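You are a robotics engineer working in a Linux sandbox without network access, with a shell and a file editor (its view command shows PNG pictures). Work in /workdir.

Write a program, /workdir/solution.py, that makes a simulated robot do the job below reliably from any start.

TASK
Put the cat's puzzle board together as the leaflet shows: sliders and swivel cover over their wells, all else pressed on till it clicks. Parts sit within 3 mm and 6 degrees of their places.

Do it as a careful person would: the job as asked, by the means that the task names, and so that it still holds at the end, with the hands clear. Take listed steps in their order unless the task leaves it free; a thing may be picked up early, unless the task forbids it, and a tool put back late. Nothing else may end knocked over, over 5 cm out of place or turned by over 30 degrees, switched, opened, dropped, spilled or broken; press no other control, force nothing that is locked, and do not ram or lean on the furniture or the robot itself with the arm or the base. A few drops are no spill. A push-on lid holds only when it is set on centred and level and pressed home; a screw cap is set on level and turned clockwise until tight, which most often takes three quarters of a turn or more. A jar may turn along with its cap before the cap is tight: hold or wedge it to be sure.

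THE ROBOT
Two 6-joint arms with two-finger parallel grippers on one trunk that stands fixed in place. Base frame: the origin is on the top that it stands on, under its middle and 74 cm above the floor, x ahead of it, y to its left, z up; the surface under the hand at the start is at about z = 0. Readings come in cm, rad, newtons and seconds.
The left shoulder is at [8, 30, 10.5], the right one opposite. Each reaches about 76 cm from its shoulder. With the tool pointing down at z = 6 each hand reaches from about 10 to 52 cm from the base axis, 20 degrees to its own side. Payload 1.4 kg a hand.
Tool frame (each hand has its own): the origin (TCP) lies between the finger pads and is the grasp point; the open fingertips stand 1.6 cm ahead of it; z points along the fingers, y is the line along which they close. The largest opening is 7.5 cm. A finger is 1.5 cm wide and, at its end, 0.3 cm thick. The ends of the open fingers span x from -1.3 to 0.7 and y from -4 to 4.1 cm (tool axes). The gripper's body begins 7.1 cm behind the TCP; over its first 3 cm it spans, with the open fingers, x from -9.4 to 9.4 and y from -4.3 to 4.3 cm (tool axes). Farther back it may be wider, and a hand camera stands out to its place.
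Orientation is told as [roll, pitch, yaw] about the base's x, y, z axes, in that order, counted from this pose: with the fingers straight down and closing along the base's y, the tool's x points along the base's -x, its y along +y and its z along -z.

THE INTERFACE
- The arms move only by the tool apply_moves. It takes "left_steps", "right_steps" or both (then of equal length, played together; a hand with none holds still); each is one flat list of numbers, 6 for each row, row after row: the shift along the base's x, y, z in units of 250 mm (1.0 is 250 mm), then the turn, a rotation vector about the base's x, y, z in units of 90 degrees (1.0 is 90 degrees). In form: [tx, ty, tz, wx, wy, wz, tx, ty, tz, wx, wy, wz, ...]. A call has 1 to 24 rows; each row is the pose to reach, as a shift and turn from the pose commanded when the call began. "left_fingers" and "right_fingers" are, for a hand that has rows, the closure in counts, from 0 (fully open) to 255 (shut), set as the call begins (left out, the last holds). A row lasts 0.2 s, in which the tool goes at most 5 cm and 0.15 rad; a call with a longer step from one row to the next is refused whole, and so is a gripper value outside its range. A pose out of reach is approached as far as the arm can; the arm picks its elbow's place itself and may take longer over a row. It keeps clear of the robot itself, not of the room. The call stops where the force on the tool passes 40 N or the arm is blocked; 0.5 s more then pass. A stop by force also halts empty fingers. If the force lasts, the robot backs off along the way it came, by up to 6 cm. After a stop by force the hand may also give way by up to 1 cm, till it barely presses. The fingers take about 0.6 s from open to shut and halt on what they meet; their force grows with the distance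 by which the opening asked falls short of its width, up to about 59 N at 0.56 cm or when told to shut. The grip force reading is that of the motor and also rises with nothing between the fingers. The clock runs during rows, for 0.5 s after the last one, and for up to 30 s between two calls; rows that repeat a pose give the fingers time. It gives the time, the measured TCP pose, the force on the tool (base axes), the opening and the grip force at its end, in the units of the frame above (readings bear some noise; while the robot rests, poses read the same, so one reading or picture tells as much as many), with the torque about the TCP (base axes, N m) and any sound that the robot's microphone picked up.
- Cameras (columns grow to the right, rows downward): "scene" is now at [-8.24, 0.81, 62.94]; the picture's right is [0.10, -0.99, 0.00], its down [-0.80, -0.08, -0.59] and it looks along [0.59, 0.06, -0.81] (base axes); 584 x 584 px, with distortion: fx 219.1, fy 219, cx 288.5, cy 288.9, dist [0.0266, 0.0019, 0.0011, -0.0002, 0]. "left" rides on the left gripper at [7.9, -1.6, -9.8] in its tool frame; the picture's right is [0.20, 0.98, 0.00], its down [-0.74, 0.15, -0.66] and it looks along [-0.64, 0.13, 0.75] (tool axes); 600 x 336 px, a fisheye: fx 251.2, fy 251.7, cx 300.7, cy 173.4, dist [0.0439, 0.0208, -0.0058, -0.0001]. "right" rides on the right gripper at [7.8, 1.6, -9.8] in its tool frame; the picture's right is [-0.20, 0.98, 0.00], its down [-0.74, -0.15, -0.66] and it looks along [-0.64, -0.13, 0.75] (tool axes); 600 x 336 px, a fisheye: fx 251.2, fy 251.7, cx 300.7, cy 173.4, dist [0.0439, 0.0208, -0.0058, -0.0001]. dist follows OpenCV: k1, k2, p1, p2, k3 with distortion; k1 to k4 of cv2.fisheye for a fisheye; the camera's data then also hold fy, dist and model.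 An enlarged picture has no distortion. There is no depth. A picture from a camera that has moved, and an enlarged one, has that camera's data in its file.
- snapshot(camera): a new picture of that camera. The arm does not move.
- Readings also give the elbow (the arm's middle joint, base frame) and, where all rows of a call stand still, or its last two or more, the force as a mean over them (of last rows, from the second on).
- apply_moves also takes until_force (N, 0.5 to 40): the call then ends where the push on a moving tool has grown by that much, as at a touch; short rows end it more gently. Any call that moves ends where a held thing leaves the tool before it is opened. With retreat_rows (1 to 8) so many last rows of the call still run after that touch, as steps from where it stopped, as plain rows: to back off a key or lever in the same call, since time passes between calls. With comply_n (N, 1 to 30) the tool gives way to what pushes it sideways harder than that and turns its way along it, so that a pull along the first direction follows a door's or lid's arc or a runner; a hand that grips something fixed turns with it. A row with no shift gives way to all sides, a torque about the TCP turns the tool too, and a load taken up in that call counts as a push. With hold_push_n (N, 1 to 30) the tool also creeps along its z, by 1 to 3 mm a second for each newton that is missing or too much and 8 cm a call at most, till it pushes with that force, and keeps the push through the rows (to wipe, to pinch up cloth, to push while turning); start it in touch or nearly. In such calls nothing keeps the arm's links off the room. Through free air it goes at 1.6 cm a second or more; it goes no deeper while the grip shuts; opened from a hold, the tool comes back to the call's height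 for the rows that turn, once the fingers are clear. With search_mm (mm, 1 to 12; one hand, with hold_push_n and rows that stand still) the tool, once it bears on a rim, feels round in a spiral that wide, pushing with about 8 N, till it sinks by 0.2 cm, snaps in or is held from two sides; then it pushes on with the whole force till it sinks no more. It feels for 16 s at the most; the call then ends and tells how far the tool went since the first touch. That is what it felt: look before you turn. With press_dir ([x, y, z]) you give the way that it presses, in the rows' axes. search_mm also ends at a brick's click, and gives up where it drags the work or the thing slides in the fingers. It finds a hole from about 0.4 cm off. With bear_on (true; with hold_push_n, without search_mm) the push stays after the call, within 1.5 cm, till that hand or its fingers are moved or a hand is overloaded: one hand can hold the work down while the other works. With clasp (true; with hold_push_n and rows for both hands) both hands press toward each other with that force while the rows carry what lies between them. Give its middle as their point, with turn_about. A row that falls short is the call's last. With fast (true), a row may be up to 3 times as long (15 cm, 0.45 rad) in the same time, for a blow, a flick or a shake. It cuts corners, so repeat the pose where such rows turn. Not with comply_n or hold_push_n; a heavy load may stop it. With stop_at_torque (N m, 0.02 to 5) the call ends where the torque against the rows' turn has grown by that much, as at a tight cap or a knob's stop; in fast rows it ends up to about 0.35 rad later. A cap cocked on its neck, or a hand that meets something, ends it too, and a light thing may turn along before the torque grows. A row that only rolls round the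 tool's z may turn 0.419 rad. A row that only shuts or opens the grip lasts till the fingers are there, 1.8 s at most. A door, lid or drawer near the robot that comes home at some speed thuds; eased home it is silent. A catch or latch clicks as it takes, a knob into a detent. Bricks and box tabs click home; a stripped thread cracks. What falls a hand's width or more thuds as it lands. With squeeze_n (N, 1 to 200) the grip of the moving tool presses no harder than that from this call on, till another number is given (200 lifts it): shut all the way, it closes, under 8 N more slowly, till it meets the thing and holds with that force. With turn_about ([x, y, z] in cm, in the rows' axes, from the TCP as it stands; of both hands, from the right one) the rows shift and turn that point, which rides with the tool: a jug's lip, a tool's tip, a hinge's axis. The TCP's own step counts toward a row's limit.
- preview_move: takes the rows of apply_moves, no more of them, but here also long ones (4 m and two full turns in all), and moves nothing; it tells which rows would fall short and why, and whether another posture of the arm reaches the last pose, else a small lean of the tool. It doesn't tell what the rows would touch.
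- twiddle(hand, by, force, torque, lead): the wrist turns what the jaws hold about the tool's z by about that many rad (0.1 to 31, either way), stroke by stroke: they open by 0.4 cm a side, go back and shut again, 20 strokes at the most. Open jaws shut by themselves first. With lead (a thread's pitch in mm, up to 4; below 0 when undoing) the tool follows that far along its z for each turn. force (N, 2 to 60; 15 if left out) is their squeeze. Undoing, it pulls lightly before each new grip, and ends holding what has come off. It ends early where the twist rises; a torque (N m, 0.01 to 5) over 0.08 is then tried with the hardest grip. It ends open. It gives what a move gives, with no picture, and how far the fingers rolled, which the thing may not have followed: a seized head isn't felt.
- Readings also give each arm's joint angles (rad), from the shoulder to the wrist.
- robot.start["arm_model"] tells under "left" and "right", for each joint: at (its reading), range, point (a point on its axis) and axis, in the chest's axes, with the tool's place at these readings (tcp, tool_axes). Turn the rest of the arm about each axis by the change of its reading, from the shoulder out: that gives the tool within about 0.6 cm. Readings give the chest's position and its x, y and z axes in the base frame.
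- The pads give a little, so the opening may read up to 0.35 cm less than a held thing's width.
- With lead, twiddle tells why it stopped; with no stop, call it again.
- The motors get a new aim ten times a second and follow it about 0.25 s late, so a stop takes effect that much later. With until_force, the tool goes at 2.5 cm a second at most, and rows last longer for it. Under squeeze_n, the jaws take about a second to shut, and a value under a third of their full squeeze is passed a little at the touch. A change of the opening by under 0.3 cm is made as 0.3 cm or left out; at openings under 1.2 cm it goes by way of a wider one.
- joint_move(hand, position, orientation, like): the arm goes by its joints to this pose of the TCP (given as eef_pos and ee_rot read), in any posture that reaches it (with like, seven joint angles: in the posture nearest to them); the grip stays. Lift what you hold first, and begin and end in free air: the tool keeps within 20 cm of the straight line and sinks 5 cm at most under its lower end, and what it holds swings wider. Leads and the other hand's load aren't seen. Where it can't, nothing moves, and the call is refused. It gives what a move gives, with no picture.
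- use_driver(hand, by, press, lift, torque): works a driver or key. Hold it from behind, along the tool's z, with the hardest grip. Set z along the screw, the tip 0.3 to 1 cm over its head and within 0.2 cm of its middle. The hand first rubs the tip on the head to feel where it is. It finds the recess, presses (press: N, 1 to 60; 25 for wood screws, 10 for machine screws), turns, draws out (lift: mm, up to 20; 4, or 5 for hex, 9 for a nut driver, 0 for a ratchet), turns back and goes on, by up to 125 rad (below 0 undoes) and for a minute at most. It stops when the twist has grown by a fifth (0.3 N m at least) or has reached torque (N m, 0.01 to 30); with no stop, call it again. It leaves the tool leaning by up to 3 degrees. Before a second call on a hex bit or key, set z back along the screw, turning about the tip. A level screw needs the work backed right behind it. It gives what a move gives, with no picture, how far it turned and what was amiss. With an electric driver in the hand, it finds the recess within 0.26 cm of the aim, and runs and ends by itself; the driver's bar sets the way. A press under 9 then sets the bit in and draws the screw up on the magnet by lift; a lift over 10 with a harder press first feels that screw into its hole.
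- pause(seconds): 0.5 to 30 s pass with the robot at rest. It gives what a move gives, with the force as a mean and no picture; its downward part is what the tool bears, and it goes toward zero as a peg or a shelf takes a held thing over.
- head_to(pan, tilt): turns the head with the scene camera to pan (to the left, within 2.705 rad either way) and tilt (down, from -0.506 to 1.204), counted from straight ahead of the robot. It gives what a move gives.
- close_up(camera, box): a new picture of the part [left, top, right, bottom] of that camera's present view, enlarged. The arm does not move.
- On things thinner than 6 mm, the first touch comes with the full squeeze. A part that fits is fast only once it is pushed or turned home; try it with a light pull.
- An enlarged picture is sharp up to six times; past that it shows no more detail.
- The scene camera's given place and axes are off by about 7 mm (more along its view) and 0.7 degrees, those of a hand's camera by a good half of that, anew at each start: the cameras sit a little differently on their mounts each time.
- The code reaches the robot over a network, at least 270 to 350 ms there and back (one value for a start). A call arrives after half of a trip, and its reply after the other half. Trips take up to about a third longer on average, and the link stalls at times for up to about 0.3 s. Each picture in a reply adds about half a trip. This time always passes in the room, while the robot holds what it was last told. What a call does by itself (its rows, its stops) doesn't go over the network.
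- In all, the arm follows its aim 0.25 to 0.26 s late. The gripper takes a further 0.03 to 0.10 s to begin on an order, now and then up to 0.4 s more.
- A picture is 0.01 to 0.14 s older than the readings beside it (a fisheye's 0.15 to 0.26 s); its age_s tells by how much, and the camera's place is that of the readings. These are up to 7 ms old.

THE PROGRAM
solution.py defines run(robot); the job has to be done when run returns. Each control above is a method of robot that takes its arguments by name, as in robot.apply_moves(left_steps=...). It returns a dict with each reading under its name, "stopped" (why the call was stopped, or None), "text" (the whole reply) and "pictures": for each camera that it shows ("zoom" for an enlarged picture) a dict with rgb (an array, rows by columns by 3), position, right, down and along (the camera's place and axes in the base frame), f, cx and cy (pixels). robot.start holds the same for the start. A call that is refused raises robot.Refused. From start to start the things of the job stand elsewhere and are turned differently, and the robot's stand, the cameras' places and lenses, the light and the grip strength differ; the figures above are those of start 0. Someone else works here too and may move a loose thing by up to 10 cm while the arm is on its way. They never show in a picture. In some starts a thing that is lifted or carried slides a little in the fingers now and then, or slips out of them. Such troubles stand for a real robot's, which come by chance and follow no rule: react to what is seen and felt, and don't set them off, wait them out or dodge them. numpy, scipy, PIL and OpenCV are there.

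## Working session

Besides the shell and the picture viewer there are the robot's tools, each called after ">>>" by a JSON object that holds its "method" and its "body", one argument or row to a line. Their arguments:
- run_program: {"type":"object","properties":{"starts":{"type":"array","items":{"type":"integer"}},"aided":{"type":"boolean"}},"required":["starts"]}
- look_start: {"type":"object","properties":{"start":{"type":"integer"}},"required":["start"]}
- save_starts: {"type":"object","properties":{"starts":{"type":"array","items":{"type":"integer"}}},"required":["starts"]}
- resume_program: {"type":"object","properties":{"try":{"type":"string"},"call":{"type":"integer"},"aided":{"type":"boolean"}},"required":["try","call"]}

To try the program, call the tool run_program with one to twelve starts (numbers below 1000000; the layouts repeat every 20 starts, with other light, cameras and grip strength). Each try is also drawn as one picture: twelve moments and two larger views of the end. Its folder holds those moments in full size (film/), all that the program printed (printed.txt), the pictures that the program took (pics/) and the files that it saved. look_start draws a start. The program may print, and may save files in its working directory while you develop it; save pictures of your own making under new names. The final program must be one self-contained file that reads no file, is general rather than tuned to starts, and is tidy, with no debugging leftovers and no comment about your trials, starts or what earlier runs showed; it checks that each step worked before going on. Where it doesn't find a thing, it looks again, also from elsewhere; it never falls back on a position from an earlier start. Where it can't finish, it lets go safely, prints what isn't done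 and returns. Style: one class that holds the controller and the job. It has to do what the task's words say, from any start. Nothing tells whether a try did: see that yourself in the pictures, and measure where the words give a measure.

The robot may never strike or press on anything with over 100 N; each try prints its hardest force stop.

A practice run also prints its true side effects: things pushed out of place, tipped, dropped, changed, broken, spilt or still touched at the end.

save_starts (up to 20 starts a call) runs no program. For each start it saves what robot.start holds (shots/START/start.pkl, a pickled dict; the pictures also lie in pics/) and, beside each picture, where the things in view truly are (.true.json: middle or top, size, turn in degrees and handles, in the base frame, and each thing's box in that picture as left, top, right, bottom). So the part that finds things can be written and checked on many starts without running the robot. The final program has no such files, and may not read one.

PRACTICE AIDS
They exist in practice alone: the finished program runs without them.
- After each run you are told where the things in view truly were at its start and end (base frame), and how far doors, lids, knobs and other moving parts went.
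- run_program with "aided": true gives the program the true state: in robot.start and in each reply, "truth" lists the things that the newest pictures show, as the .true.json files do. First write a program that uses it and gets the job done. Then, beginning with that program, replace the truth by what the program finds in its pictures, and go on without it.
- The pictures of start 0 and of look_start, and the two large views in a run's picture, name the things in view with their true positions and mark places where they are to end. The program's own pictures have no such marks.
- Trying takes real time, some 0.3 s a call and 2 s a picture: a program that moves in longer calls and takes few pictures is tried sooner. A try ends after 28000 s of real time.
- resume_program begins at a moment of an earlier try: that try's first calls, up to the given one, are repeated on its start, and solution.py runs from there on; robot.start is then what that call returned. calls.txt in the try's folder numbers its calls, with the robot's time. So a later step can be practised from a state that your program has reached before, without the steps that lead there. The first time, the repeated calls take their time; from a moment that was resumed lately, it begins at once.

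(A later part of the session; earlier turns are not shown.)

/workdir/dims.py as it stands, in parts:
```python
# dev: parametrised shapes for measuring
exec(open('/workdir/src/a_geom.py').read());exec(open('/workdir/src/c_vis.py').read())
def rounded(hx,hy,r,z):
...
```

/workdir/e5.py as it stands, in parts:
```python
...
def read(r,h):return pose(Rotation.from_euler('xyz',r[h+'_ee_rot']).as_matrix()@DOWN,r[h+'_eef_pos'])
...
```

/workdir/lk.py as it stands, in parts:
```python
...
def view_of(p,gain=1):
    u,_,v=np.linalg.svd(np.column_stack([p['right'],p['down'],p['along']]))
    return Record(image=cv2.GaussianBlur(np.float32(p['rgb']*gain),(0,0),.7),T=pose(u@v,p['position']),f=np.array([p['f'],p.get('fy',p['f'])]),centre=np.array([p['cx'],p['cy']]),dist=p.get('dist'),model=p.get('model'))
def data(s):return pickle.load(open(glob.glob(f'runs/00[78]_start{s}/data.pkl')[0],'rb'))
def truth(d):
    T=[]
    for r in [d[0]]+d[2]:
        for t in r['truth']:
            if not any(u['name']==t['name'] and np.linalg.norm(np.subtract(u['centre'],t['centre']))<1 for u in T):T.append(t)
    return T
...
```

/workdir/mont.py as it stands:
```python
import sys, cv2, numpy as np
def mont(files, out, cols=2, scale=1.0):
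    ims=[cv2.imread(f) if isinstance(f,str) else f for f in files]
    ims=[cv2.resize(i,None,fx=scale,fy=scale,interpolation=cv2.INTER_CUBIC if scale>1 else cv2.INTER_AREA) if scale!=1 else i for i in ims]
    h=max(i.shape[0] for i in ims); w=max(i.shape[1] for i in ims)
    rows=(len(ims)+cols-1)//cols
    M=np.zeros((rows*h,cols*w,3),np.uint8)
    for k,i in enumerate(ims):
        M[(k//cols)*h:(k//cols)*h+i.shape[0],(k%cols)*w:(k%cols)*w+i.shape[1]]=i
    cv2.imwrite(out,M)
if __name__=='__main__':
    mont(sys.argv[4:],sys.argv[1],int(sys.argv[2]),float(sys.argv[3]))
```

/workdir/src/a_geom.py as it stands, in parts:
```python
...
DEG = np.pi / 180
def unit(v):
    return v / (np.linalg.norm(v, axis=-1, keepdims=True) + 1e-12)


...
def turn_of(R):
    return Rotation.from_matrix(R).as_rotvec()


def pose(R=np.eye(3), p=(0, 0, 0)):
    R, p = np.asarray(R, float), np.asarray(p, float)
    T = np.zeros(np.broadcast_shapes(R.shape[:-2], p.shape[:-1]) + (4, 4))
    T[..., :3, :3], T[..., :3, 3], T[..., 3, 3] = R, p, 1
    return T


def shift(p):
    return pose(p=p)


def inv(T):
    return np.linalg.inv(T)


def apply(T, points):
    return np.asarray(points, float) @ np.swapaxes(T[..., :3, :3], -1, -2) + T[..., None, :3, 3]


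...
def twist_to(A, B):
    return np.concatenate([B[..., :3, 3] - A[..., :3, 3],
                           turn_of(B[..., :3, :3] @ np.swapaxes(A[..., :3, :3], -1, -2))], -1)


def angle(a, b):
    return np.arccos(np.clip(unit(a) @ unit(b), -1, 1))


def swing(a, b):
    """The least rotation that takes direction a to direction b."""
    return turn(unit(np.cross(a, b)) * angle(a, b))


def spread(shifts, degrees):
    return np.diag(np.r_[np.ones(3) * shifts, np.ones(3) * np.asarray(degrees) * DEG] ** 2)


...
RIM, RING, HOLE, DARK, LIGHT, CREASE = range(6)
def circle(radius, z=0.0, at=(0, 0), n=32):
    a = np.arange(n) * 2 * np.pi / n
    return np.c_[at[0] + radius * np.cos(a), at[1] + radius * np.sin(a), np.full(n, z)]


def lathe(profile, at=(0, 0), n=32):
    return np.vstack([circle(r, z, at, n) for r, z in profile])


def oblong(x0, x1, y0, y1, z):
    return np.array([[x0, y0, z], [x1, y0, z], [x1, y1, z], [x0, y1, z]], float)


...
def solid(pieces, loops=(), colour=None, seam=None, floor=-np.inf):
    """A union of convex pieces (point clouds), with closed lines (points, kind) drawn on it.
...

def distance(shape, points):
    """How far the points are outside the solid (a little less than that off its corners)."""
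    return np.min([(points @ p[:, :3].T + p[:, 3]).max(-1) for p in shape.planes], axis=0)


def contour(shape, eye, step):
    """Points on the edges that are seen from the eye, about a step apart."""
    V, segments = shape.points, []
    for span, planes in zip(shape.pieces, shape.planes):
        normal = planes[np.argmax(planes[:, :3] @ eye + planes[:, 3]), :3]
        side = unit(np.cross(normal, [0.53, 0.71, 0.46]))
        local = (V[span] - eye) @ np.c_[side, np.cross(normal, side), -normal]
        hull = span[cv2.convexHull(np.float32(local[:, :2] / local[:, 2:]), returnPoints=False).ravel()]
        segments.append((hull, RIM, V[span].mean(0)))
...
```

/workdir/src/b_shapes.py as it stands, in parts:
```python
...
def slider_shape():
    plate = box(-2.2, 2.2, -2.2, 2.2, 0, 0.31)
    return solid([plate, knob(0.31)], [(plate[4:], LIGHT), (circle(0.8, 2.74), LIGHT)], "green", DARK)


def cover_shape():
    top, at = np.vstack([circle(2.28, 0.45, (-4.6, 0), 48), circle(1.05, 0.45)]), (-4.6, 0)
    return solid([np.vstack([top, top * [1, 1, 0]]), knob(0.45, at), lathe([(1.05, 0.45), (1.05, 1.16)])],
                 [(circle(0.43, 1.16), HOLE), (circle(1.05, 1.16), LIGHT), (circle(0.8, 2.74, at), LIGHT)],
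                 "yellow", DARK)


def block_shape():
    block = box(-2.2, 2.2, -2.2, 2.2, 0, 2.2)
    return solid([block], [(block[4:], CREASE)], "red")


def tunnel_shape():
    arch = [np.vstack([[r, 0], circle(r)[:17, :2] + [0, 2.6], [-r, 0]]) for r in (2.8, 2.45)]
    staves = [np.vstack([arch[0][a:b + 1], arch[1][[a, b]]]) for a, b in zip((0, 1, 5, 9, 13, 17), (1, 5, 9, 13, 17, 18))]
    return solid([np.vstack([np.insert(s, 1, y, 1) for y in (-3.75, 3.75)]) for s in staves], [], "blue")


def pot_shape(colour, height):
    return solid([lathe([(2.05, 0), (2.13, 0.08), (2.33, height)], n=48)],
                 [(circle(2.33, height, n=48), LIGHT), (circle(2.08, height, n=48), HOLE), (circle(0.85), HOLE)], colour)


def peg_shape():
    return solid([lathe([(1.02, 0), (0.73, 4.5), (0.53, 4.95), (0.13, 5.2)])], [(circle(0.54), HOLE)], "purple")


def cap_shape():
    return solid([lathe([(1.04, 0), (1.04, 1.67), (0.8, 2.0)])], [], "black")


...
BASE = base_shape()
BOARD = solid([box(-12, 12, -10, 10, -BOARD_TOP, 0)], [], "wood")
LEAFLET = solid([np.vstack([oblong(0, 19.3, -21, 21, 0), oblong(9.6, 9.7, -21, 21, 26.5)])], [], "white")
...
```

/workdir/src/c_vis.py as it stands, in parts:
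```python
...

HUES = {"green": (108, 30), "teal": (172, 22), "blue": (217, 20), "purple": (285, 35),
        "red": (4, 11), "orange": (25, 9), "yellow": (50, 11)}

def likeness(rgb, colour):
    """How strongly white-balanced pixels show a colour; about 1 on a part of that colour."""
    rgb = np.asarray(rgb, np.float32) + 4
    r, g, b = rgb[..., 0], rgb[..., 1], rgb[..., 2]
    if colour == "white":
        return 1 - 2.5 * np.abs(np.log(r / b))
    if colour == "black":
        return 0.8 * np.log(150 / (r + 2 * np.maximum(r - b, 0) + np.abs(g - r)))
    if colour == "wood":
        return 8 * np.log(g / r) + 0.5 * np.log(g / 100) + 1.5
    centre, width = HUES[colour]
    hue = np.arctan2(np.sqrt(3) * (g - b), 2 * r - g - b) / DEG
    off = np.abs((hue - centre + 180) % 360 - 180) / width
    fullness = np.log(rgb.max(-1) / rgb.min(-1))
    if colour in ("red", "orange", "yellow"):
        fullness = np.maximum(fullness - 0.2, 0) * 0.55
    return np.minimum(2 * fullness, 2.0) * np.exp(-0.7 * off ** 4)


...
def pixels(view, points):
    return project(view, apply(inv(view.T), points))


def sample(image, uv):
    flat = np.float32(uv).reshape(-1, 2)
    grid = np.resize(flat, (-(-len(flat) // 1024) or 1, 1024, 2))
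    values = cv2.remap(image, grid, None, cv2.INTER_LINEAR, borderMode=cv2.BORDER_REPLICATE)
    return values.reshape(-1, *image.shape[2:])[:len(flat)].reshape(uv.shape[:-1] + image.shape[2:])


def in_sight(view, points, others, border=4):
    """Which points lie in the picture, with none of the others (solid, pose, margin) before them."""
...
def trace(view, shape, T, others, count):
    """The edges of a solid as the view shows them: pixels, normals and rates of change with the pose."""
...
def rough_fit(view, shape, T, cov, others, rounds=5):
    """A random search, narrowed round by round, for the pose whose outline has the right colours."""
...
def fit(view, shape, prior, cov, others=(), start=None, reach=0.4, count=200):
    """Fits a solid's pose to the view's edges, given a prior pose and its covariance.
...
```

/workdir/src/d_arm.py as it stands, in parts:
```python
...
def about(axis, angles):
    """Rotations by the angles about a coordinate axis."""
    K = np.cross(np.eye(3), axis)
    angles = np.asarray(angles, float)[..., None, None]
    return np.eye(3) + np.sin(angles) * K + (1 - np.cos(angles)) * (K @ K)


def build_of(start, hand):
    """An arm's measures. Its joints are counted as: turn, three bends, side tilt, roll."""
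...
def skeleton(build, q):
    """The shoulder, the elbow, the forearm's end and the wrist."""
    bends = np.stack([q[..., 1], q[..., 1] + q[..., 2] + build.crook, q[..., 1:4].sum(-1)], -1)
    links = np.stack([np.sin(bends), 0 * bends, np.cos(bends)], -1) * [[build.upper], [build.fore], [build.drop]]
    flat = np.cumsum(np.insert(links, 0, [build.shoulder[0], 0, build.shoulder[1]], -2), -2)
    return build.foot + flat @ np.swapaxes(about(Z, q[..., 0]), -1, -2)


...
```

```bash
cd /workdir && python3 - <<'E'
s=open('src/c_vis.py').read()
s=s.replace('''HUES = {"green": (108, 30), "teal": (172, 22), "blue": (217, 20), "purple": (285, 35),
        "red": (4, 11), "orange": (25, 9), "yellow": (50, 11)}''','''HUES = {"green": (103, 30), "teal": (172, 24), "blue": (216, 22), "purple": (288, 40),
        "red": (5, 10), "orange": (24, 10), "yellow": (48, 12)}''')
s=s.replace("return 8 * np.log(g / r) + 0.5 * np.log(g / 100) + 1.5","return 1 + 12 * np.log(g / r ** 0.6 / b ** 0.4) + 1.5 * np.log(g / 180)")
s=s.replace("fullness = np.maximum(fullness - 0.2, 0) * 0.55","fullness = np.maximum(fullness - 0.25, 0) * 0.55")
open('src/c_vis.py','w').write(s)
E
cat >> src/b_shapes.py <<'E'


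def kind_of(name, shape, order, grip, rests, **more):
    """A kind of part. order: in how many ways it fits, turned about its z (0: in any).

    grip: the point to take it by, the width there, and how far the fingertips reach past it.
    rests: what may point down, other than its underside, when it lies on a level top.
    """
    return Record(name=name, shape=shape, order=order, point=np.array(grip[0], float), width=grip[1], depth=grip[2],
                  rests=[swing(np.array(down, float), -Z) for down in [-Z, *rests]], **more)


UP = (0.001, 0, 1)
SLIDER = kind_of("slider", slider_shape(), 4, ((0, 0, 1.9), 1.6, 1.0), [(0.87, 0, 0.5)])
BLOCK = kind_of("stop block", block_shape(), 4, ((0, 0, 1.7), 4.4, 0.7), [X])
COVER = kind_of("swivel cover", cover_shape(), 1, ((-4.6, 0, 2.0), 1.6, 1.0), [(0.3, 0.75, 0.6), (0.3, -0.75, 0.6)])
CAP = kind_of("pin cap", cap_shape(), 0, ((0, 0, 1.2), 2.08, 0.75), [X, UP])
TUNNEL = kind_of("tunnel", tunnel_shape(), 2, ((0, 0, 2.3), 5.6, 1.1), [X, Y, UP])
POTS = [kind_of(f"{colour} pot", pot_shape(colour, height), 0, ((0, 0, height - 1.2), 4.55, 1.1), [(1, 0, -0.035), UP])
        for colour, height in (("teal", 6.0), ("yellow", 4.7), ("orange", 3.4))]
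PEG = kind_of("peg", peg_shape(), 0, ((0, 0, 2.9), 1.7, 1.0), [(1, 0, 0.065)])
E
cat > src/e_find.py <<'E'


# ---------------------------------------------------------------- searching a picture

CELL, CORNER, CELLS = 0.125, np.array([2.0, -68.0]), (1088, 544)


def sweep(view, shape, places, yaws, others=()):
    """Of the level poses at these places and yaws, the one whose outline best bounds the solid's colour."""
    like = cv2.GaussianBlur(np.clip(likeness(view.image, shape.colour), -1, 2), (0, 0), view.f[0] / 180)
    best = (-np.inf, None)
    for R in about(Z, yaws):
        T = pose(R, places.mean(0))
        edge = contour(shape, (inv(T) @ view.T)[:3, 3], 1.5)
        P, out = edge.P[edge.kind == RIM] @ R.T, edge.out[edge.kind == RIM] @ R.T
        inner, outer = (sample(like, pixels(view, places[:, None] + P + gap * out)) for gap in (-0.9, 0.9))
        seen = in_sight(view, (places[:, None] + P).reshape(-1, 3), others).reshape(inner.shape)
        score = np.mean(np.tanh(2 * (inner - outer)) * seen, 1)
        best = max(best, (score.max(), pose(R, places[score.argmax()])), key=lambda b: b[0])
    return best[1]


def grid(xs, ys, z, step):
    x, y = np.meshgrid(np.arange(*xs, step), np.arange(*ys, step), indexing="ij")
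    return np.stack([x, y, np.full(x.shape, z)], -1)


def overhead(view, others, z=1.5):
    """The view thrown on a level plane: where it is unhidden, and where it shows each part's colour."""
    plane = grid(*np.c_[CORNER, CORNER + np.multiply(CELLS[::-1], CELL)], z, 4 * CELL) + [1.5 * CELL, 1.5 * CELL, 0]
    clear = in_sight(view, plane.reshape(-1, 3), others).reshape(plane.shape[:2])
    clear = cv2.resize(np.float32(clear), CELLS) > 0.9
    rgb = cv2.remap(view.image, cv2.resize(np.float32(pixels(view, plane)), CELLS), None, cv2.INTER_LINEAR)
    masks = {colour: np.zeros(clear.shape, bool) for colour in (*HUES, "black")}
    for colour, mask in masks.items():
        mask[clear] = likeness(rgb[clear], colour) > 0.45
    return Record(view=view, z=z, clear=clear, masks=masks)


def silhouette(top, shape, T):
    """The solid's shadow on the overhead plane, as a mask and the cell of its first corner."""
    eye = top.view.T[:3, 3]
    rays = apply(T, shape.points) - eye
    cells = ((eye + rays * (top.z - eye[2]) / np.minimum(rays[:, 2:], -1))[:, :2] - CORNER) / CELL
    first = np.floor(cells.min(0)).astype(int) - 5
    mask = np.zeros(np.ceil(cells.max(0)).astype(int) + 6 - first, np.uint8)
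    for span in shape.pieces:
        cv2.fillConvexPoly(mask, cv2.convexHull(np.int32(4 * (cells[span] - first)[:, ::-1])), 1, shift=2)
    return mask, first


def window(image, first, size):
    """A part of an image, with zeros where it passes the border."""
    return cv2.warpAffine(np.float32(image), np.float32([[1, 0, -first[1]], [0, 1, -first[0]]]),
                          (int(size[1]), int(size[0])), flags=cv2.INTER_NEAREST)


def stamp(top, shape, T):
    """Takes the solid's shadow out of further searches."""
    mask, first = silhouette(top, shape, T)
    top.clear &= window(cv2.dilate(mask, np.ones((5, 5))), -first, top.clear.shape) == 0


def blobs(top, colour):
    """The middles and sizes of the unexplained patches of a colour, the largest first."""
    mask = cv2.morphologyEx(np.uint8(top.masks[colour] & top.clear), cv2.MORPH_OPEN, np.ones((5, 5)))
    _, _, stats, middles = cv2.connectedComponentsWithStats(mask)
    area = stats[:, cv2.CC_STAT_AREA] * CELL ** 2
    return [(CORNER + middles[k, ::-1] * CELL, stats[k, 2:4].max() * CELL)
            for k in np.argsort(-area) if k and 1.2 < area[k] < 160]


def guesses(top, kind, place, size):
    """Poses of a part near a place whose shadows match its colour's patch, with scores, the best first."""
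    shape = kind.shape
    other = np.any([m for colour, m in top.masks.items() if colour != shape.colour], 0)
    reach = int((size / 2 + 2.5 * shape.radius + 1) / CELL)
    first = np.int32((place - CORNER) / CELL) - reach
    own = window(top.masks[shape.colour] & top.clear, first, [2 * reach] * 2)
    rest = window(~top.masks[shape.colour] & ~other & top.clear, first, [2 * reach] * 2)
    found = []
    for R in kind.rests:
        level = abs(R[2, 2]) > 0.99
        span = (360 / kind.order if kind.order else 1) if level else 360
        for turned in about(Z, np.arange(0, span, 15) * DEG) @ R:
            T = pose(turned, np.r_[place, top.z] - turned @ shape.middle)
            mask, corner = silhouette(top, shape, T)
            if max(mask.shape) >= 2 * reach:
                continue
            band = np.float32(cv2.dilate(mask, np.ones((7, 7))) - mask)
            score = (cv2.matchTemplate(own - rest, np.float32(mask), cv2.TM_CCORR)
                     - 0.7 * cv2.matchTemplate(own, band, cv2.TM_CCORR)) / mask.sum()
            cell = np.array(np.unravel_index(score.argmax(), score.shape))
            found.append((score.max(), shift(np.r_[(first + cell - corner) * CELL, 0]) @ T))
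    return sorted(found, key=lambda f: -f[0])


def apart(kind, A, B):
    """The angle between two poses of a part, leaving out turns that make no difference to it."""
    if not kind.order:
        return angle(A[:3, 2], B[:3, 2])
    twins = about(Z, np.arange(kind.order) * 2 * np.pi / kind.order)
    return np.linalg.norm(turn_of(A[:3, :3].T @ B[:3, :3] @ twins), axis=-1).min()
E
cat > sv.py <<'E'
from lk import *
exec(open('/workdir/src/e_find.py').read())
import time,sys
np.set_printoptions(precision=2,suppress=True,linewidth=170)
LEVEL=np.diag([1,1,1e-4,1e-5,1e-5,1])
def overlay(v,items,im=None):
    im=np.ascontiguousarray(np.clip(v.image,0,255).astype(np.uint8)[...,::-1])
    for sh,T in items:
        e=trace(v,sh,T,(),100)
        for p,k in zip(e.uv,e.kind):cv2.circle(im,(int(p[0]*16),int(p[1]*16)),12,[(255,0,255),(0,0,255),(0,255,0),(255,0,0),(0,255,255),(255,255,0)][k],-1,cv2.LINE_AA,4)
    return im
if __name__=='__main__':
  ims=[]
  for s in range(20):
    d=data(s);TR=truth(d);t0=time.time()
    P=[r['pictures'].get('zoom',r['pictures'].get('scene')) for r in d[2][:4]]
    v=view_of(P[0])
    T=sweep(v,BASE,grid((20,48),(-22,22),1.8,1.5).reshape(-1,3),np.arange(-115,-64,5)*DEG)
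    w=np.median(sample(v.image,pixels(v,apply(T,grid((-15,15),(-4,4),0,1).reshape(-1,3)))),0);gain=w.mean()/w
    V=[view_of(p,gain) for p in P];cov=spread(1.,[1,1,3])
    r=fit(V[1],BASE,T,cov,(),rough_fit(V[1],BASE,T,cov,()),reach=.6);r=fit(V[1],BASE,T,cov,(),r.T,reach=.2)
    b=TR[0];TB=pose(about(Z,np.arctan2(r.T[1,0],r.T[0,0])),b['centre'][:2]+[1.8]);fix=TB@inv(r.T)
    for v in V:v.T=fix@v.T
    t1=time.time();out=[(BASE,TB)];line='%d base %.2f %.2f %s yaw %.1f'%(s,r.match,r.creases,twist_to(r.T,TB)[:5]*[1,1,1,57,57],np.arctan2(r.T[1,0],r.T[0,0])/DEG-b['yaw'])
    L=sweep(V[0],LEAFLET,grid((TB[0,3]+11,TB[0,3]+34),(TB[1,3]-20,TB[1,3]+20),0,1.).reshape(-1,3),np.arange(-12,13,3)*DEG,[(BASE,TB,.5)]);out.append((LEAFLET,L))
    for t in TR:
        if 'leaflet' in t['name']:line+=' leaf %s %.0f'%((apply(L,[[9.65,0,0]])[0]-t['centre'])[:2].round(1),np.arctan2(L[1,0],L[0,0])/DEG-t['yaw']-90)
    for v,sg in((V[2],1),(V[3],-1)):
        o=[(BASE,TB,.8),(LEAFLET,L,.5)];y=sorted(TB[1,3]+sg*np.array([24,45]))
        B=sweep(v,BOARD,grid((20,50),y,.8,1.).reshape(-1,3),np.arange(-9,10,3)*DEG,o);cov=spread([.6,.6,.02],[.1,.1,2])
        r=fit(v,BOARD,B,cov,o,reach=.9);out.append((BOARD,r.T))
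        t=[t for t in TR if 'board' in t['name'] and (t['centre'][1]-b['centre'][1])*sg>0][0]
        line+=' | %s %.1f m%.2f'%((r.T[:2,3]-t['centre'][:2]).round(1),np.arctan2(r.T[1,0],r.T[0,0])/DEG-t['yaw']-90,r.match)
    print(line,'%.1f %.1f'%(t1-t0,time.time()-t1))
    pickle.dump((V,out,TR),open(f'v/sv{s}.pkl','wb'))
E
OMP_NUM_THREADS=1 python3 sv.py
```

```text
0 base 0.99 0.31 [ 0.42 -0.27  1.11  0.28 -0.26] yaw 0.4 leaf [ 0.7 -0.2] -1 | [0.2 0.4] 0.3 m0.59 | [-2.6  0.1] 0.5 m0.40 0.5 1.3
1 base 0.99 0.31 [-0.01 -0.62 -0.19 -0.92 -0.21] yaw 0.0 leaf [ 0.3 -0.2] 0 | [0.6 0.3] -0.3 m0.68 | [ 0.3 -0.3] 0.3 m0.56 0.4 1.3
2 base 0.99 0.33 [-0.56 -1.06  0.36 -0.6   0.28] yaw 0.3 leaf [0.2 0.3] 2 | [0.2 0.3] 0.3 m0.62 | [0.6 0. ] 0.4 m0.63 0.4 1.2
3 base 0.99 0.33 [-0.3   0.39 -0.5   0.1   0.22] yaw 0.6 leaf [0.5 0.6] 1 | [0.1 0.2] 0.6 m0.61 | [-4.4 -0.1] -1.0 m0.20 0.4 1.3
4 base 1.00 0.30 [-1.27 -1.37 -0.3  -0.46  0.65] yaw 0.8 | [0.3 0.3] 0.3 m0.50 | [ 0.6 -0.3] 0.4 m0.50 0.4 1.3
5 base 0.99 0.35 [-1.17  0.43  0.    0.01  0.65] yaw -0.1 leaf [-0.2  0.5] 0 | [0.5 0.1] -0.3 m0.55 | [0.4 0. ] -0.1 m0.62 0.4 1.3
6 base 0.99 0.30 [-0.55 -1.02 -0.5   0.21  0.33] yaw 0.7 leaf [0.  0.3] 0 | [0.1 0.4] 0.5 m0.58 | [ 0.8 -0.2] 0.7 m0.45 0.4 1.3
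7 base 0.99 0.29 [ 1.68  0.44 -0.77  0.06 -0.48] yaw -0.6 leaf [ 0.  -0.4] -3 | [0.6 0.4] -0.4 m0.55 | [ 0.2 -0.2] -0.3 m0.51 0.4 1.3
8 base 0.99 0.32 [-0.79 -0.9  -0.3  -0.2   0.91] yaw -0.0 | [0.3 0.1] -0.1 m0.78 | [ 0.5 -0.2] 0.2 m0.54 0.4 1.2
9 base 0.99 0.30 [ 0.95  1.5  -1.86  0.32  0.33] yaw -0.7 leaf [ 5.6 -0.7] -4 | [1.  0.3] -1.0 m0.60 | [-0.1  0. ] -1.0 m0.68 0.4 1.3
10 base 0.99 0.30 [ 0.96 -1.36 -0.8  -0.28  0.13] yaw 0.1 leaf [0.8 0.1] -1 | [0.2 0.2] 0.2 m0.48 | [ 0.6 -0.3] 0.3 m0.53 0.4 1.2
11 base 0.99 0.30 [ 0.49  0.02 -0.3   0.3  -0.09] yaw -1.2 leaf [ 0.2 -0.4] -1 | [0.9 0.2] -1.0 m0.52 | [-0.1  0. ] -0.9 m0.55 0.4 1.3
12 base 0.99 0.33 [-0.57  0.73 -0.13  0.15  0.02] yaw -0.9 leaf [ 5.8 -0.5] -4 | [0.9 0.2] -1.1 m0.68 | [-0.2 -0.3] -1.0 m0.60 0.4 1.3
13 base 0.99 0.32 [-0.3  -0.74  0.82 -0.45 -0.29] yaw -0.4 leaf [0.6 0.3] 0 | [ 0.2 -0. ] 1.2 m0.41 | [-3.7 -0.1] -1.4 m0.28 0.4 1.3
14 base 0.99 0.33 [-0.46  0.21  0.35  0.07  0.13] yaw -0.7 leaf [ 0.4 -0. ] 1 | [0.5 0.3] -0.3 m0.57 | [ 1.5 -0.1] -1.3 m0.38 0.4 1.2
15 base 0.99 0.31 [ 0.28  0.01  0.87 -0.04  0.16] yaw -0.2 leaf [0.1 0.1] -3 | [0.4 0.3] 0.3 m0.63 | [ 0.5 -3.7] -8.6 m0.22 0.4 1.2
16 base 0.99 0.31 [ 0.22 -0.24  1.22 -0.07 -0.14] yaw -0.0 leaf [0.2 0. ] 1 | [0.5 0.2] -0.1 m0.53 | [ 0.4 -0.3] -0.0 m0.50 0.4 1.2
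17 base 1.00 0.33 [-2.1   0.82  1.34  0.59  0.2 ] yaw -0.2 leaf [ 0.8 -0.6] 0 | [0.7 0.3] -0.5 m0.65 | [ 0.2 -0.3] -0.5 m0.59 0.4 1.3
18 base 0.99 0.31 [-0.68 -0.24 -0.21  0.2   0.28] yaw 0.2 leaf [0.5 0.1] -1 | [0.2 0.2] 0.3 m0.56 | [ 0.6 -0.3] 0.4 m0.50 0.4 1.2
19 base 0.99 0.30 [ 1.02 -0.01 -0.43  0.3  -0.06] yaw 0.1 leaf [0.1 0.1] 0 | [0.6 0.2] -0.3 m0.63 | [ 0.3 -0.4] -0.3 m0.53 0.4 1.3
```

```bash
cd /workdir && python3 - <<'E'
s=open('src/e_find.py').read()
a=s.index('def sweep');b=s.index('def silhouette')
s=s[:a]+'''def grid(xs, ys, z, step):
    x, y = np.meshgrid(np.arange(*xs, step), np.arange(*ys, step), indexing="ij")
    return np.stack([x, y, np.full(x.shape, z)], -1)


def overhead(view, others, z):
    """The view thrown on a level plane (rows run along x), and where that plane is in sight."""
    plane = grid(*np.c_[CORNER, CORNER + np.multiply(CELLS[::-1], CELL)], z, 4 * CELL) + [1.5 * CELL, 1.5 * CELL, 0]
    clear = in_sight(view, plane.reshape(-1, 3), others).reshape(plane.shape[:2])
    rgb = cv2.remap(view.image, cv2.resize(np.float32(pixels(view, plane)), CELLS), None, cv2.INTER_LINEAR)
    return Record(view=view, z=z, rgb=rgb, clear=cv2.resize(np.float32(clear), CELLS) > 0.9)


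def sweep(top, colour, corners, xs, ys, yaws):
    """The level pose, within these bounds, at which the lines through the corners best bound a colour.

    The corners go round the thing anticlockwise. Gives the pose and a score of up to 1.
    """
    half = int(np.abs(corners).max() * 1.3 / CELL)
    first = np.int32((np.array([xs[0], ys[0]]) - CORNER) / CELL) - half
    size = np.int32(np.ptp([xs, ys], axis=1) / CELL) + 2 * half + 1
    like = cv2.GaussianBlur(window(likeness(top.rgb, colour), first, size), (0, 0), 1)
    clear = cv2.erode(window(top.clear, first, size), np.ones((7, 7)))
    best = (None, -np.inf)
    for R in about(Z, yaws):
        score, ends = 0, np.array(corners) @ R[:2, :2].T / CELL
        for a, b in zip(ends, ends[1:]):
            out = np.int32(np.round(2.4 * unit(b - a)[::-1] * [1, -1]))
            step = np.tanh(3 * (np.roll(like, out, (0, 1)) - np.roll(like, -out, (0, 1)))) * clear
            line = cv2.line(np.zeros((2 * half + 1,) * 2, np.float32), *(np.int32(p[::-1] + half) for p in (a, b)), 1)
            score = score + cv2.matchTemplate(step, line, cv2.TM_CCORR)
        value = score.max() / np.linalg.norm(np.diff(ends, axis=0), axis=1).sum()
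        if value > best[1]:
            cell = np.unravel_index(score.argmax(), score.shape)
            best = pose(R, [*(CORNER + (first + half + cell) * CELL), top.z]), value
    return best


def outline(half_x, half_y):
    return oblong(-half_x, half_x, -half_y, half_y, 0)[[0, 1, 2, 3, 0], :2]


def patches(view, others):
    """An overhead view at the parts' height, with a mask for each of their colours."""
    top = overhead(view, others, 1.5)
    top.masks = {colour: np.zeros(top.clear.shape, bool) for colour in (*HUES, "black")}
    for colour, mask in top.masks.items():
        mask[top.clear] = likeness(top.rgb[top.clear], colour) > 0.45
    return top


'''+s[b:]
open('src/e_find.py','w').write(s)
s=open('sv.py').read()
s=s.replace("T=sweep(v,BASE,grid((20,48),(-22,22),1.8,1.5).reshape(-1,3),np.arange(-115,-64,5)*DEG)","T,sc=sweep(overhead(v,(),1.8),'white',outline(17,11.8),(18,50),(-24,24),np.arange(-114,-65,3)*DEG)")
s=s.replace("L=sweep(V[0],LEAFLET,grid((TB[0,3]+11,TB[0,3]+34),(TB[1,3]-20,TB[1,3]+20),0,1.).reshape(-1,3),np.arange(-12,13,3)*DEG,[(BASE,TB,.5)]);","L,sl=sweep(overhead(V[0],[(BASE,TB,.5)],0),'white',[(0,21),(0,-21)],(TB[0,3]+11,68),(TB[1,3]-20,TB[1,3]+20),np.arange(-12,13,1.5)*DEG);line+=' %.2f %.2f'%(sc,sl);")
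s=s.replace("B=sweep(v,BOARD,grid((20,50),y,.8,1.).reshape(-1,3),np.arange(-9,10,3)*DEG,o);cov=spread([.6,.6,.02],[.1,.1,2])","B,sc=sweep(overhead(v,o,.8),'wood',outline(12,10),(20,50),y,np.arange(-9,10,1)*DEG)")
s=s.replace("r=fit(v,BOARD,B,cov,o,reach=.9);","r=Record(T=B,match=sc);")
open('sv.py','w').write(s)
E
OMP_NUM_THREADS=1 python3 sv.py | cut -c1-6,46-
```

```text
0 base26] yaw 0.4 0.50 0.66 leaf [0.5 0.4] 0 | [-0.2  0.1] 0.0 m0.77 | [0.1 0. ] 0.0 m0.60 0.8 0.8
1 base21] yaw 0.0 0.65 0.78 leaf [0.5 2.8] 0 | [ 0.1 -0.1] 0.0 m0.83 | [-0.  -0.1] 0.0 m0.75 0.8 0.8
2 base28] yaw 0.3 0.61 0.78 leaf [0.5 0.3] 0 | [-0.1 -0.1] 0.0 m0.77 | [0.4 0. ] 1.0 m0.69 0.8 0.8
3 base22] yaw 0.6 0.67 0.62 leaf [0.6 0.2] 1 | [-0.5  0. ] 0.0 m0.75 | [0.4 0.1] 1.0 m0.57 0.8 0.8
4 base65] yaw 0.8 0.71 0.61 | [-0.4  0. ] 1.0 m0.68 | [ 0.1 -0.1] 0.0 m0.56 0.8 0.8
5 base65] yaw -0.1 0.60 0.60 leaf [0.4 0.3] 0 | [ 0.  -0.1] 0.0 m0.69 | [-0.2  0. ] 0.0 m0.71 0.8 0.8
6 base33] yaw 0.7 0.67 0.61 leaf [0.5 0.7] 0 | [-0.4  0. ] 0.0 m0.78 | [0.2 0. ] 1.0 m0.71 0.8 0.8
7 base48] yaw -0.6 0.66 0.75 leaf [ 0.3 -0.2] 0 | [ 0.1 -0.1] 0.0 m0.68 | [-0.2  0. ] 0.0 m0.69 0.8 0.8
8 base91] yaw -0.0 0.79 0.80 | [-0.2 -0.1] 0.0 m0.87 | [-0.1  0. ] 1.0 m0.64 0.8 0.8
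9 base33] yaw -0.7 0.66 0.76 leaf [ 0.4 -0.3] -1 | [0.5 0. ] -1.0 m0.71 | [-0.6  0. ] -1.0 m0.78 0.8 0.8
10 bas.13] yaw 0.1 0.64 0.71 leaf [ 0.4 -0. ] 0 | [-0.2 -0.1] 0.0 m0.76 | [0.1 0. ] 0.0 m0.79 0.8 0.8
11 bas.09] yaw -1.2 0.63 0.58 leaf [ 0.5 -0.2] -1 | [0.4 0. ] -1.0 m0.83 | [-0.6  0. ] -1.0 m0.57 0.8 0.8
12 bas.02] yaw -0.9 0.74 0.76 leaf [ 0.6 -0.3] -1 | [0.5 0. ] -1.0 m0.66 | [-0.6  0. ] 0.0 m0.72 0.8 0.8
13 bas.29] yaw -0.4 0.55 0.70 leaf [0.5 0. ] 0 | [ 0.  -0.1] 0.0 m0.67 | [-0.1 -0.2] 0.0 m0.59 0.8 0.8
14 bas.12] yaw -0.7 0.62 0.73 leaf [0.5 0.3] -0 | [0.2 0. ] 0.0 m0.63 | [-0.1  0.1] 0.0 m0.65 0.8 0.8
15 bas.16] yaw -0.2 0.58 0.69 leaf [0.5 0.1] 0 | [-0.  -0.1] 0.0 m0.85 | [-0.1  0. ] 0.0 m0.69 0.8 0.8
16 bas.13] yaw -0.0 0.57 0.71 leaf [0.5 2. ] 1 | [-0.1  0. ] 0.0 m0.75 | [-0.1  0. ] 0.0 m0.66 0.8 0.8
17 bas.2 ] yaw -0.2 0.51 0.62 leaf [0.5 0.1] -2 | [0.2 0. ] 0.0 m0.75 | [-0.4  0. ] 0.0 m0.88 0.8 0.8
18 bas.28] yaw 0.2 0.57 0.67 leaf [0.4 0.9] 0 | [-0.2  0. ] 0.0 m0.81 | [0.1 0. ] 0.0 m0.72 0.8 0.8
19 bas.06] yaw 0.1 0.62 0.61 leaf [ 0.4 -0.2] 0 | [ 0.1 -0.1] 0.0 m0.88 | [-0.2 -0.1] 0.0 m0.65 0.8 0.8
```

```bash
cd /workdir && python3 - <<'E'
s=open('src/a_geom.py').read()
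a=s.index('def distance');b=s.index('def contour')
s=s[:a]+'''def distance(shape, points, limit=3.0):
    """How far the points are outside the solid, up to a limit (a little less than that off its corners)."""
    flat = points.reshape(-1, 3)
    far = np.full(len(flat), float(limit))

    def within(cloud, which):
        return which[((flat[which] > cloud.min(0) - limit) & (flat[which] < cloud.max(0) + limit)).all(1)]

    close = within(shape.points, np.arange(len(flat)))
    for span, planes in zip(shape.pieces, shape.planes):
        near = within(shape.points[span], close)
        far[near] = np.minimum(far[near], (flat[near] @ planes[:, :3].T + planes[:, 3]).max(1))
    return far.reshape(points.shape[:-1])


def skin(shape, step):
    """The solid's corners and further points on its surface, about a step apart."""
    cloud = []
    for span in shape.pieces:
        for a, b, c in shape.points[span][ConvexHull(shape.points[span]).simplices]:
            n = int(np.linalg.norm([b - a, c - a, c - b], axis=1).max() / step) + 1
            i, j = np.triu_indices(n + 1)
            cloud.append(a + np.outer(j / n, b - a) + np.outer(i / n, c - b))
    corners = np.vstack([shape.points[span] for span in shape.pieces])
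    cloud = np.vstack([corners] + cloud)
    cells = np.r_[np.round(corners / step * 2.5) + 0.5, np.round(cloud[len(corners):] / step)]
    return cloud[np.unique(cells, axis=0, return_index=True)[1]]


'''+s[b:]
open('src/a_geom.py','w').write(s)
s=open('src/b_shapes.py').read()
s=s.replace("rests=[swing(np.array(down, float), -Z) for down in [-Z, *rests]], **more)","rests=[swing(np.array(down, float), -Z) for down in [-Z, *rests]], skin=skin(shape, 0.7), **more)")
open('src/b_shapes.py','w').write(s)
E
cat >> src/e_find.py <<'E'


def twins(kind, T):
    """The poses in which a part looks and fits as it does at T."""
    count = kind.order or 24
    return T @ pose(about(Z, np.arange(count) * 2 * np.pi / count))


def gap(points, solids, limit=3.0):
    """The points' distances from the table and from the solids (shape, pose), up to a limit."""
    far = np.minimum(points[..., 2], limit)
    for shape, T in solids:
        near = np.linalg.norm(points - apply(T, [shape.middle])[0], axis=-1) < shape.radius + limit
        far[near] = np.minimum(far[near], distance(shape, apply(inv(T), points[near]), limit))
    return far


def settle(kind, T, way, ground):
    """T, slid along a downward direction to where the part first rests on the ground."""
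    points = apply(T, kind.skin)
    slides = np.outer(np.arange(3.0, -0.05, -0.08) - points[:, 2].min(), way / way[2])
    sunk = gap(points + slides[:, None], ground, 0.1).min(1) < 0.02
    return shift(slides[sunk.argmax()]) @ T


def recognise(top, kind, place, size, others, ground):
    """The best fit of a part to the patch of its colour at a place, or None."""
    view, shape, tried, best = top.view, kind.shape, [], None
    ranked = guesses(top, kind, place, size)
    for score, T in ranked:
        if len(tried) == 5 or score < max(0.3, ranked[0][0] - 0.15):
            break
        if any(apart(kind, T, other) < 35 * DEG for other in tried):
            continue
        tried.append(T)
        for reach, cov in ((0.6, spread([0.5, 0.5, 0.3], 12)), (0.3, spread([0.4, 0.4, 0.15], 8))):
            T = settle(kind, T, apply(T, [shape.middle])[0] - view.T[:3, 3], ground)
            found = fit(view, shape, T, cov, others, reach=reach, count=130)
            T = found.T
        tilts = [angle(T[2, :3], R[2]) if kind.order == 1 else abs(angle(T[2, :3], Z) - angle(R[2], Z)) for R in kind.rests]
        found.score = found.match + found.creases + 0.3 * score - 0.15 * min(tilts) + 0.04 * (np.argmin(tilts) == 0)
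        found.cover = score
        if best is None or found.score > best.score:
            best = found
    return best
E
cat > sv2.py <<'E'
from sv import *
NAMES={'slider':'green slider','stop block':'red stop block','swivel cover':'yellow swivel cover','pin cap':'black pin cap','tunnel':'blue tunnel','peg':'purple peg',**{c+' pot':c+' treat pot' for c in('teal','yellow','orange')}}
def armsolids(b,q):
    S=skeleton(b,q);out=[(solid([lathe([(4.6,0),(4.6,14)],b.foot[:2],12)]),np.eye(4),.5)]
    for p,r in zip(S,S[1:]):out.append((solid([lathe([(4,-3),(4,np.linalg.norm(r-p)+3)],n=8)]),pose(swing(Z,r-p),p),.5))
    return out
ims=[];tot=[]
for s in (map(int,sys.argv[1:]) if sys.argv[1:] else range(20)):
    V,out,TR=pickle.load(open(f'v/sv{s}.pkl','rb'));st=data(s)[0];t0=time.time()
    TB=out[0][1];out=[(BASE,TB),(LEAFLET,shift([-.5,0,0])@out[1][1]),(BOARD,out[2][1]),(BOARD,out[3][1])]
    ground=[out[0]]+out[2:];res=[]
    for v,h,kinds in((V[2],'left',POTS+[PEG]*3),(V[3],'right',[TUNNEL,BLOCK,SLIDER,SLIDER,COVER,CAP])):
        b=build_of(st,h);others=[(*out[1],.3)]+armsolids(b,np.array([b.side*1.8,0.05,1.55,1.42,0,0]))
        top=patches(v,others);items=[]
        for kind in kinds:
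            c=[recognise(top,kind,p,z,others,ground) for p,z in blobs(top,kind.shape.colour)[:3 if kind.shape.colour in('black','yellow','orange') else 1]];c=sorted([x for x in c if x],key=lambda x:-x.score)
            if not c:print(s,kind.name,'none');continue
            r=c[0];m=apply(r.T,[kind.shape.middle])[0];stamp(top,kind.shape,r.T);others.append((kind.shape,r.T,.15));items.append((kind.shape,r.T))
            t=min([t for t in TR if t['name']==NAMES[kind.name]],key=lambda t:np.linalg.norm(m-t['centre']))
            res.append((kind,r,m,t,c[1].score if c[1:] else 0))
        ims.append(overlay(v,items)[60:440,60:520])
    # remove the yaw that the truth's rounding leaves
    A=np.array([x[2][:2]-TB[:2,3] for x in res]);E=np.array([x[3]['centre'][:2]-x[2][:2] for x in res]);ok=np.linalg.norm(E,axis=1)<1.2
    dy=(A[ok,0]*E[ok,1]-A[ok,1]*E[ok,0]).sum()/(A[ok]**2).sum()
    for (kind,r,m,t,second),a in zip(res,A):
        e=m-t['centre']+[-dy*a[1],dy*a[0],0];tilt=angle(r.T[:3,2],Z)/DEG;ya=0
        if kind.order:ya=(np.arctan2(r.T[1,0],r.T[0,0])/DEG-t['yaw']+180/kind.order)%(360/kind.order)-180/kind.order
        tot.append(np.r_[e,tilt-t['tilt'],r.match,r.score])
        if np.abs(e).max()>.45 or abs(tilt-t['tilt'])>7 or abs(ya)>5 or r.match<.7 or second>.7:print(s,kind.name,e,'tilt %.0f/%d yaw %.0f m%.2f sh%.2f cov%.2f sc%.2f 2nd %.2f'%(tilt,t['tilt'],ya,r.match,r.share,r.cover,r.score,second))
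    if s%5==0:print('time %.1f'%(time.time()-t0))
print(np.median(tot,0),np.median(np.abs(tot),0),np.percentile(np.abs(tot),90,axis=0))
mont(ims[:16],'v/a.png',4,1.)
E
OMP_NUM_THREADS=1 python3 sv2.py
```

```text
0 yellow pot [ 1.49  1.01 -0.48] tilt 81/20 yaw 0 m0.73 sh1.00 cov0.79 sc0.95 2nd 0.00
0 peg [ 0.19  0.16 -0.04] tilt 93/94 yaw 0 m0.68 sh1.00 cov0.67 sc0.88 2nd 0.00
0 tunnel [ 0.09 -0.02 -0.02] tilt 3/0 yaw 0 m0.63 sh1.00 cov0.69 sc0.87 2nd 0.00
0 slider [ 0.36 -0.08  0.09] tilt 8/17 yaw -0 m0.98 sh1.00 cov0.87 sc1.36 2nd 0.00
0 pin cap [20.51  2.72  0.07] tilt 86/0 yaw 0 m0.60 sh0.87 cov0.72 sc0.80 2nd 0.00
time 2.4
1 teal pot none
1 pin cap none
1 peg [ 0.17 -0.06  0.06] tilt 97/94 yaw 0 m0.64 sh1.00 cov0.82 sc0.88 2nd 0.00
1 peg [ 0.17  0.1  -0.15] tilt 106/94 yaw 0 m1.00 sh0.37 cov0.32 sc1.07 2nd 0.00
2 pin cap none
2 stop block [-0.   -0.07  0.05] tilt 8/0 yaw 3 m0.96 sh1.00 cov0.70 sc1.22 2nd 0.00
2 swivel cover [ 0.04 -0.09  0.03] tilt 0/0 yaw 0 m1.00 sh1.00 cov0.44 sc1.47 2nd 1.47
3 swivel cover none
3 teal pot [-0.01  0.03  0.13] tilt 2/0 yaw 0 m0.57 sh1.00 cov0.55 sc0.87 2nd 0.00
3 peg [ 0.35  0.12 -0.2 ] tilt 117/94 yaw 0 m0.75 sh1.00 cov0.69 sc0.89 2nd 0.00
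3 tunnel [ 0.07 -0.05 -0.12] tilt 1/0 yaw -0 m0.66 sh1.00 cov0.61 sc0.88 2nd 0.00
3 pin cap [  8.33 -18.42   0.66] tilt 86/134 yaw 0 m0.30 sh0.57 cov0.35 sc0.40 2nd 0.00
4 swivel cover none
4 orange pot [-1.14 -1.05  1.  ] tilt 72/18 yaw 0 m0.68 sh1.00 cov0.87 sc0.89 2nd 0.00
4 peg [ 0.09 -0.06  0.07] tilt 90/94 yaw 0 m0.60 sh1.00 cov0.67 sc0.79 2nd 0.00
4 tunnel [-0.15  0.15  0.24] tilt 7/0 yaw -0 m0.50 sh1.00 cov0.64 sc0.72 2nd 0.00
4 pin cap [11.22 -6.48 -0.  ] tilt 93/0 yaw 0 m0.45 sh0.89 cov0.74 sc0.66 2nd 0.00
5 teal pot [ 0.08 -0.03  0.09] tilt 89/89 yaw 0 m0.66 sh1.00 cov0.88 sc0.95 2nd 0.00
5 peg [-0.15 -0.02  0.17] tilt 87/94 yaw 0 m0.73 sh1.00 cov0.78 sc0.94 2nd 0.00
5 peg [-0.61 -0.48  1.31] tilt 12/79 yaw 0 m0.68 sh1.00 cov0.78 sc0.93 2nd 0.00
5 tunnel [-0.65  0.27  0.55] tilt 11/0 yaw 1 m0.69 sh1.00 cov0.67 sc0.90 2nd 0.00
5 pin cap [ 4.44 -7.55  0.02] tilt 92/0 yaw 0 m0.36 sh0.93 cov0.75 sc0.57 2nd 0.00
time 2.2
6 peg [ 0.2   0.21 -0.03] tilt 95/94 yaw 0 m0.63 sh1.00 cov0.62 sc0.82 2nd 0.00
6 peg [0.24 0.07 0.25] tilt 86/94 yaw 0 m0.61 sh1.00 cov0.71 sc0.81 2nd 0.00
6 peg [-0.18 -0.35  0.48] tilt 81/94 yaw 0 m0.68 sh1.00 cov0.67 sc0.85 2nd 0.00
6 pin cap [ 8.24 -8.44  0.76] tilt 83/90 yaw 0 m0.28 sh0.67 cov0.30 sc0.35 2nd 0.00
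7 swivel cover none
7 peg [0.31 0.65 0.11] tilt 76/94 yaw 0 m0.81 sh0.95 cov0.71 sc0.98 2nd 0.00
7 tunnel [-0.54  0.3   0.62] tilt 13/0 yaw 1 m0.56 sh1.00 cov0.68 sc0.77 2nd 0.00
7 pin cap [17.78  5.28  0.07] tilt 86/0 yaw 0 m0.37 sh0.88 cov0.72 sc0.57 2nd 0.00
8 pin cap none
8 peg [ 0.03 -0.09  0.16] tilt 87/94 yaw 0 m0.86 sh1.00 cov0.89 sc1.11 2nd 0.00
8 peg [-0.07 -0.19  0.21] tilt 85/94 yaw 0 m0.86 sh1.00 cov0.82 sc1.08 2nd 0.00
9 swivel cover none
9 pin cap none
10 pin cap none
10 teal pot [-0.02 -0.04  0.07] tilt 0/0 yaw 0 m0.65 sh1.00 cov0.72 sc0.99 2nd 0.00
time 2.2
11 swivel cover none
11 orange pot [-0.77 -0.27  0.72] tilt 86/20 yaw 0 m0.68 sh1.00 cov0.90 sc0.95 2nd 0.46
11 peg [ 0.34  0.66 -0.09] tilt 99/77 yaw 0 m0.56 sh1.00 cov0.48 sc0.69 2nd 0.00
11 peg [-0.06  0.48  0.13] tilt 89/93 yaw 0 m0.66 sh0.59 cov0.50 sc0.79 2nd 0.00
11 stop block [-0.4  -0.09  0.4 ] tilt 11/0 yaw -10 m0.61 sh1.00 cov0.65 sc0.94 2nd 0.00
11 pin cap [18.75 -7.89  0.1 ] tilt 79/0 yaw 0 m0.37 sh0.95 cov0.72 sc0.56 2nd 0.00
12 pin cap none
12 peg [-0.07  0.2   0.22] tilt 86/95 yaw 0 m0.75 sh1.00 cov0.70 sc0.94 2nd 0.00
12 peg [-0.01  0.14 -0.03] tilt 98/94 yaw 0 m0.69 sh1.00 cov0.83 sc0.93 2nd 0.00
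12 tunnel [-0.73  0.53  0.64] tilt 16/9 yaw -2 m0.97 sh1.00 cov0.92 sc1.25 2nd 0.00
12 stop block [-0.36 -0.01  0.36] tilt 10/0 yaw -9 m0.67 sh1.00 cov0.71 sc0.97 2nd 0.00
12 swivel cover [-0.82  1.52 -0.53] tilt 129/0 yaw -14 m0.28 sh1.00 cov0.37 sc0.46 2nd 0.42
13 swivel cover none
13 yellow pot [-0.15 -0.02  0.09] tilt 18/18 yaw 0 m0.67 sh1.00 cov0.68 sc0.95 2nd 0.00
13 tunnel [-0.1  -0.03  0.11] tilt 12/0 yaw 1 m0.59 sh1.00 cov0.57 sc0.77 2nd 0.00
13 pin cap [20.33  4.98  0.84] tilt 93/90 yaw 0 m0.53 sh0.52 cov0.34 sc0.62 2nd 0.00
14 pin cap none
14 peg [0.26 0.06 0.  ] tilt 109/94 yaw 0 m0.87 sh1.00 cov0.84 sc1.08 2nd 0.00
14 tunnel [ 0.44 -0.25 -0.48] tilt 9/9 yaw 0 m0.97 sh1.00 cov0.91 sc1.26 2nd 0.00
15 pin cap none
15 peg [ 0.11  0.02 -0.12] tilt 96/94 yaw 0 m0.68 sh1.00 cov0.72 sc0.90 2nd 0.00
15 tunnel [ 0.37 -0.29 -0.47] tilt 9/9 yaw -0 m0.97 sh1.00 cov0.93 sc1.26 2nd 0.00
15 stop block [-0.05  0.04 -0.  ] tilt 7/0 yaw -4 m0.95 sh1.00 cov0.72 sc1.21 2nd 0.00
time 2.3
16 swivel cover none
16 pin cap none
16 peg [-0.1  -0.18  0.49] tilt 91/94 yaw 0 m0.80 sh1.00 cov0.75 sc1.01 2nd 0.00
16 tunnel [ 0.03  0.03 -0.05] tilt 12/11 yaw 1 m0.61 sh1.00 cov0.59 sc0.79 2nd 0.00
17 pin cap [13.62 -1.17  0.11] tilt 82/0 yaw 0 m0.50 sh1.00 cov0.79 sc0.72 2nd 0.00
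18 swivel cover none
18 teal pot [-0.05 -0.04  0.11] tilt 0/0 yaw 0 m0.64 sh1.00 cov0.70 sc0.98 2nd 0.00
18 orange pot [-0.66 -0.08  0.53] tilt 81/15 yaw 0 m0.71 sh1.00 cov0.95 sc0.98 2nd 0.00
18 peg [ 1.69 -0.1   2.02] tilt 9/111 yaw 0 m0.57 sh1.00 cov0.64 sc0.78 2nd 0.00
18 peg [-1.36 -0.8   1.78] tilt 6/94 yaw 0 m0.93 sh1.00 cov0.75 sc1.18 2nd 0.00
18 peg [ 0.42  0.15 -0.18] tilt 110/111 yaw 0 m0.68 sh0.92 cov0.42 sc0.77 2nd 0.00
18 pin cap [12.31 -7.66  0.01] tilt 92/0 yaw 0 m0.41 sh0.75 cov0.75 sc0.63 2nd 0.00
19 pin cap none
19 peg [ 0.23  0.02 -0.31] tilt 97/94 yaw 0 m0.67 sh1.00 cov0.70 sc0.87 2nd 0.00
19 peg [ 0.17  0.3  -0.15] tilt 98/95 yaw 0 m0.63 sh1.00 cov0.70 sc0.83 2nd 0.00
19 tunnel [0.01 0.07 0.05] tilt 2/0 yaw 1 m0.59 sh1.00 cov0.75 sc0.85 2nd 0.00
[ 0.04 -0.01  0.03  0.55  0.83  1.14] [0.11 0.07 0.08 1.29 0.83 1.14] [ 0.42  0.3   0.31 11.69  1.    1.62]
```

```bash
cd /workdir && cat > t4.py <<'E'
from sv import *
ims=[]
for s,k,cols in((4,3,('blue','yellow','black')),(9,3,('blue','yellow','black')),(6,2,('teal','purple','orange')),(0,2,('teal','purple','yellow'))):
    V,out,TR=pickle.load(open(f'v/sv{s}.pkl','rb'));v=V[k];c=pixels(v,out[k][1][None,:3,3])[0].astype(int)
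    im=v.image[max(0,c[1]-125):c[1]+115,max(0,c[0]-140):c[0]+140]
    ims.append(np.clip(im,0,255).astype(np.uint8)[...,::-1])
    for col in cols:
        l=likeness(im,col);ims.append(cv2.applyColorMap(np.uint8(np.clip(l/1.5,0,1)*255),cv2.COLORMAP_TURBO))
mont(ims,'v/a.png',4,1.6)
E
python3 t4.py
```

```text
(no output)
```

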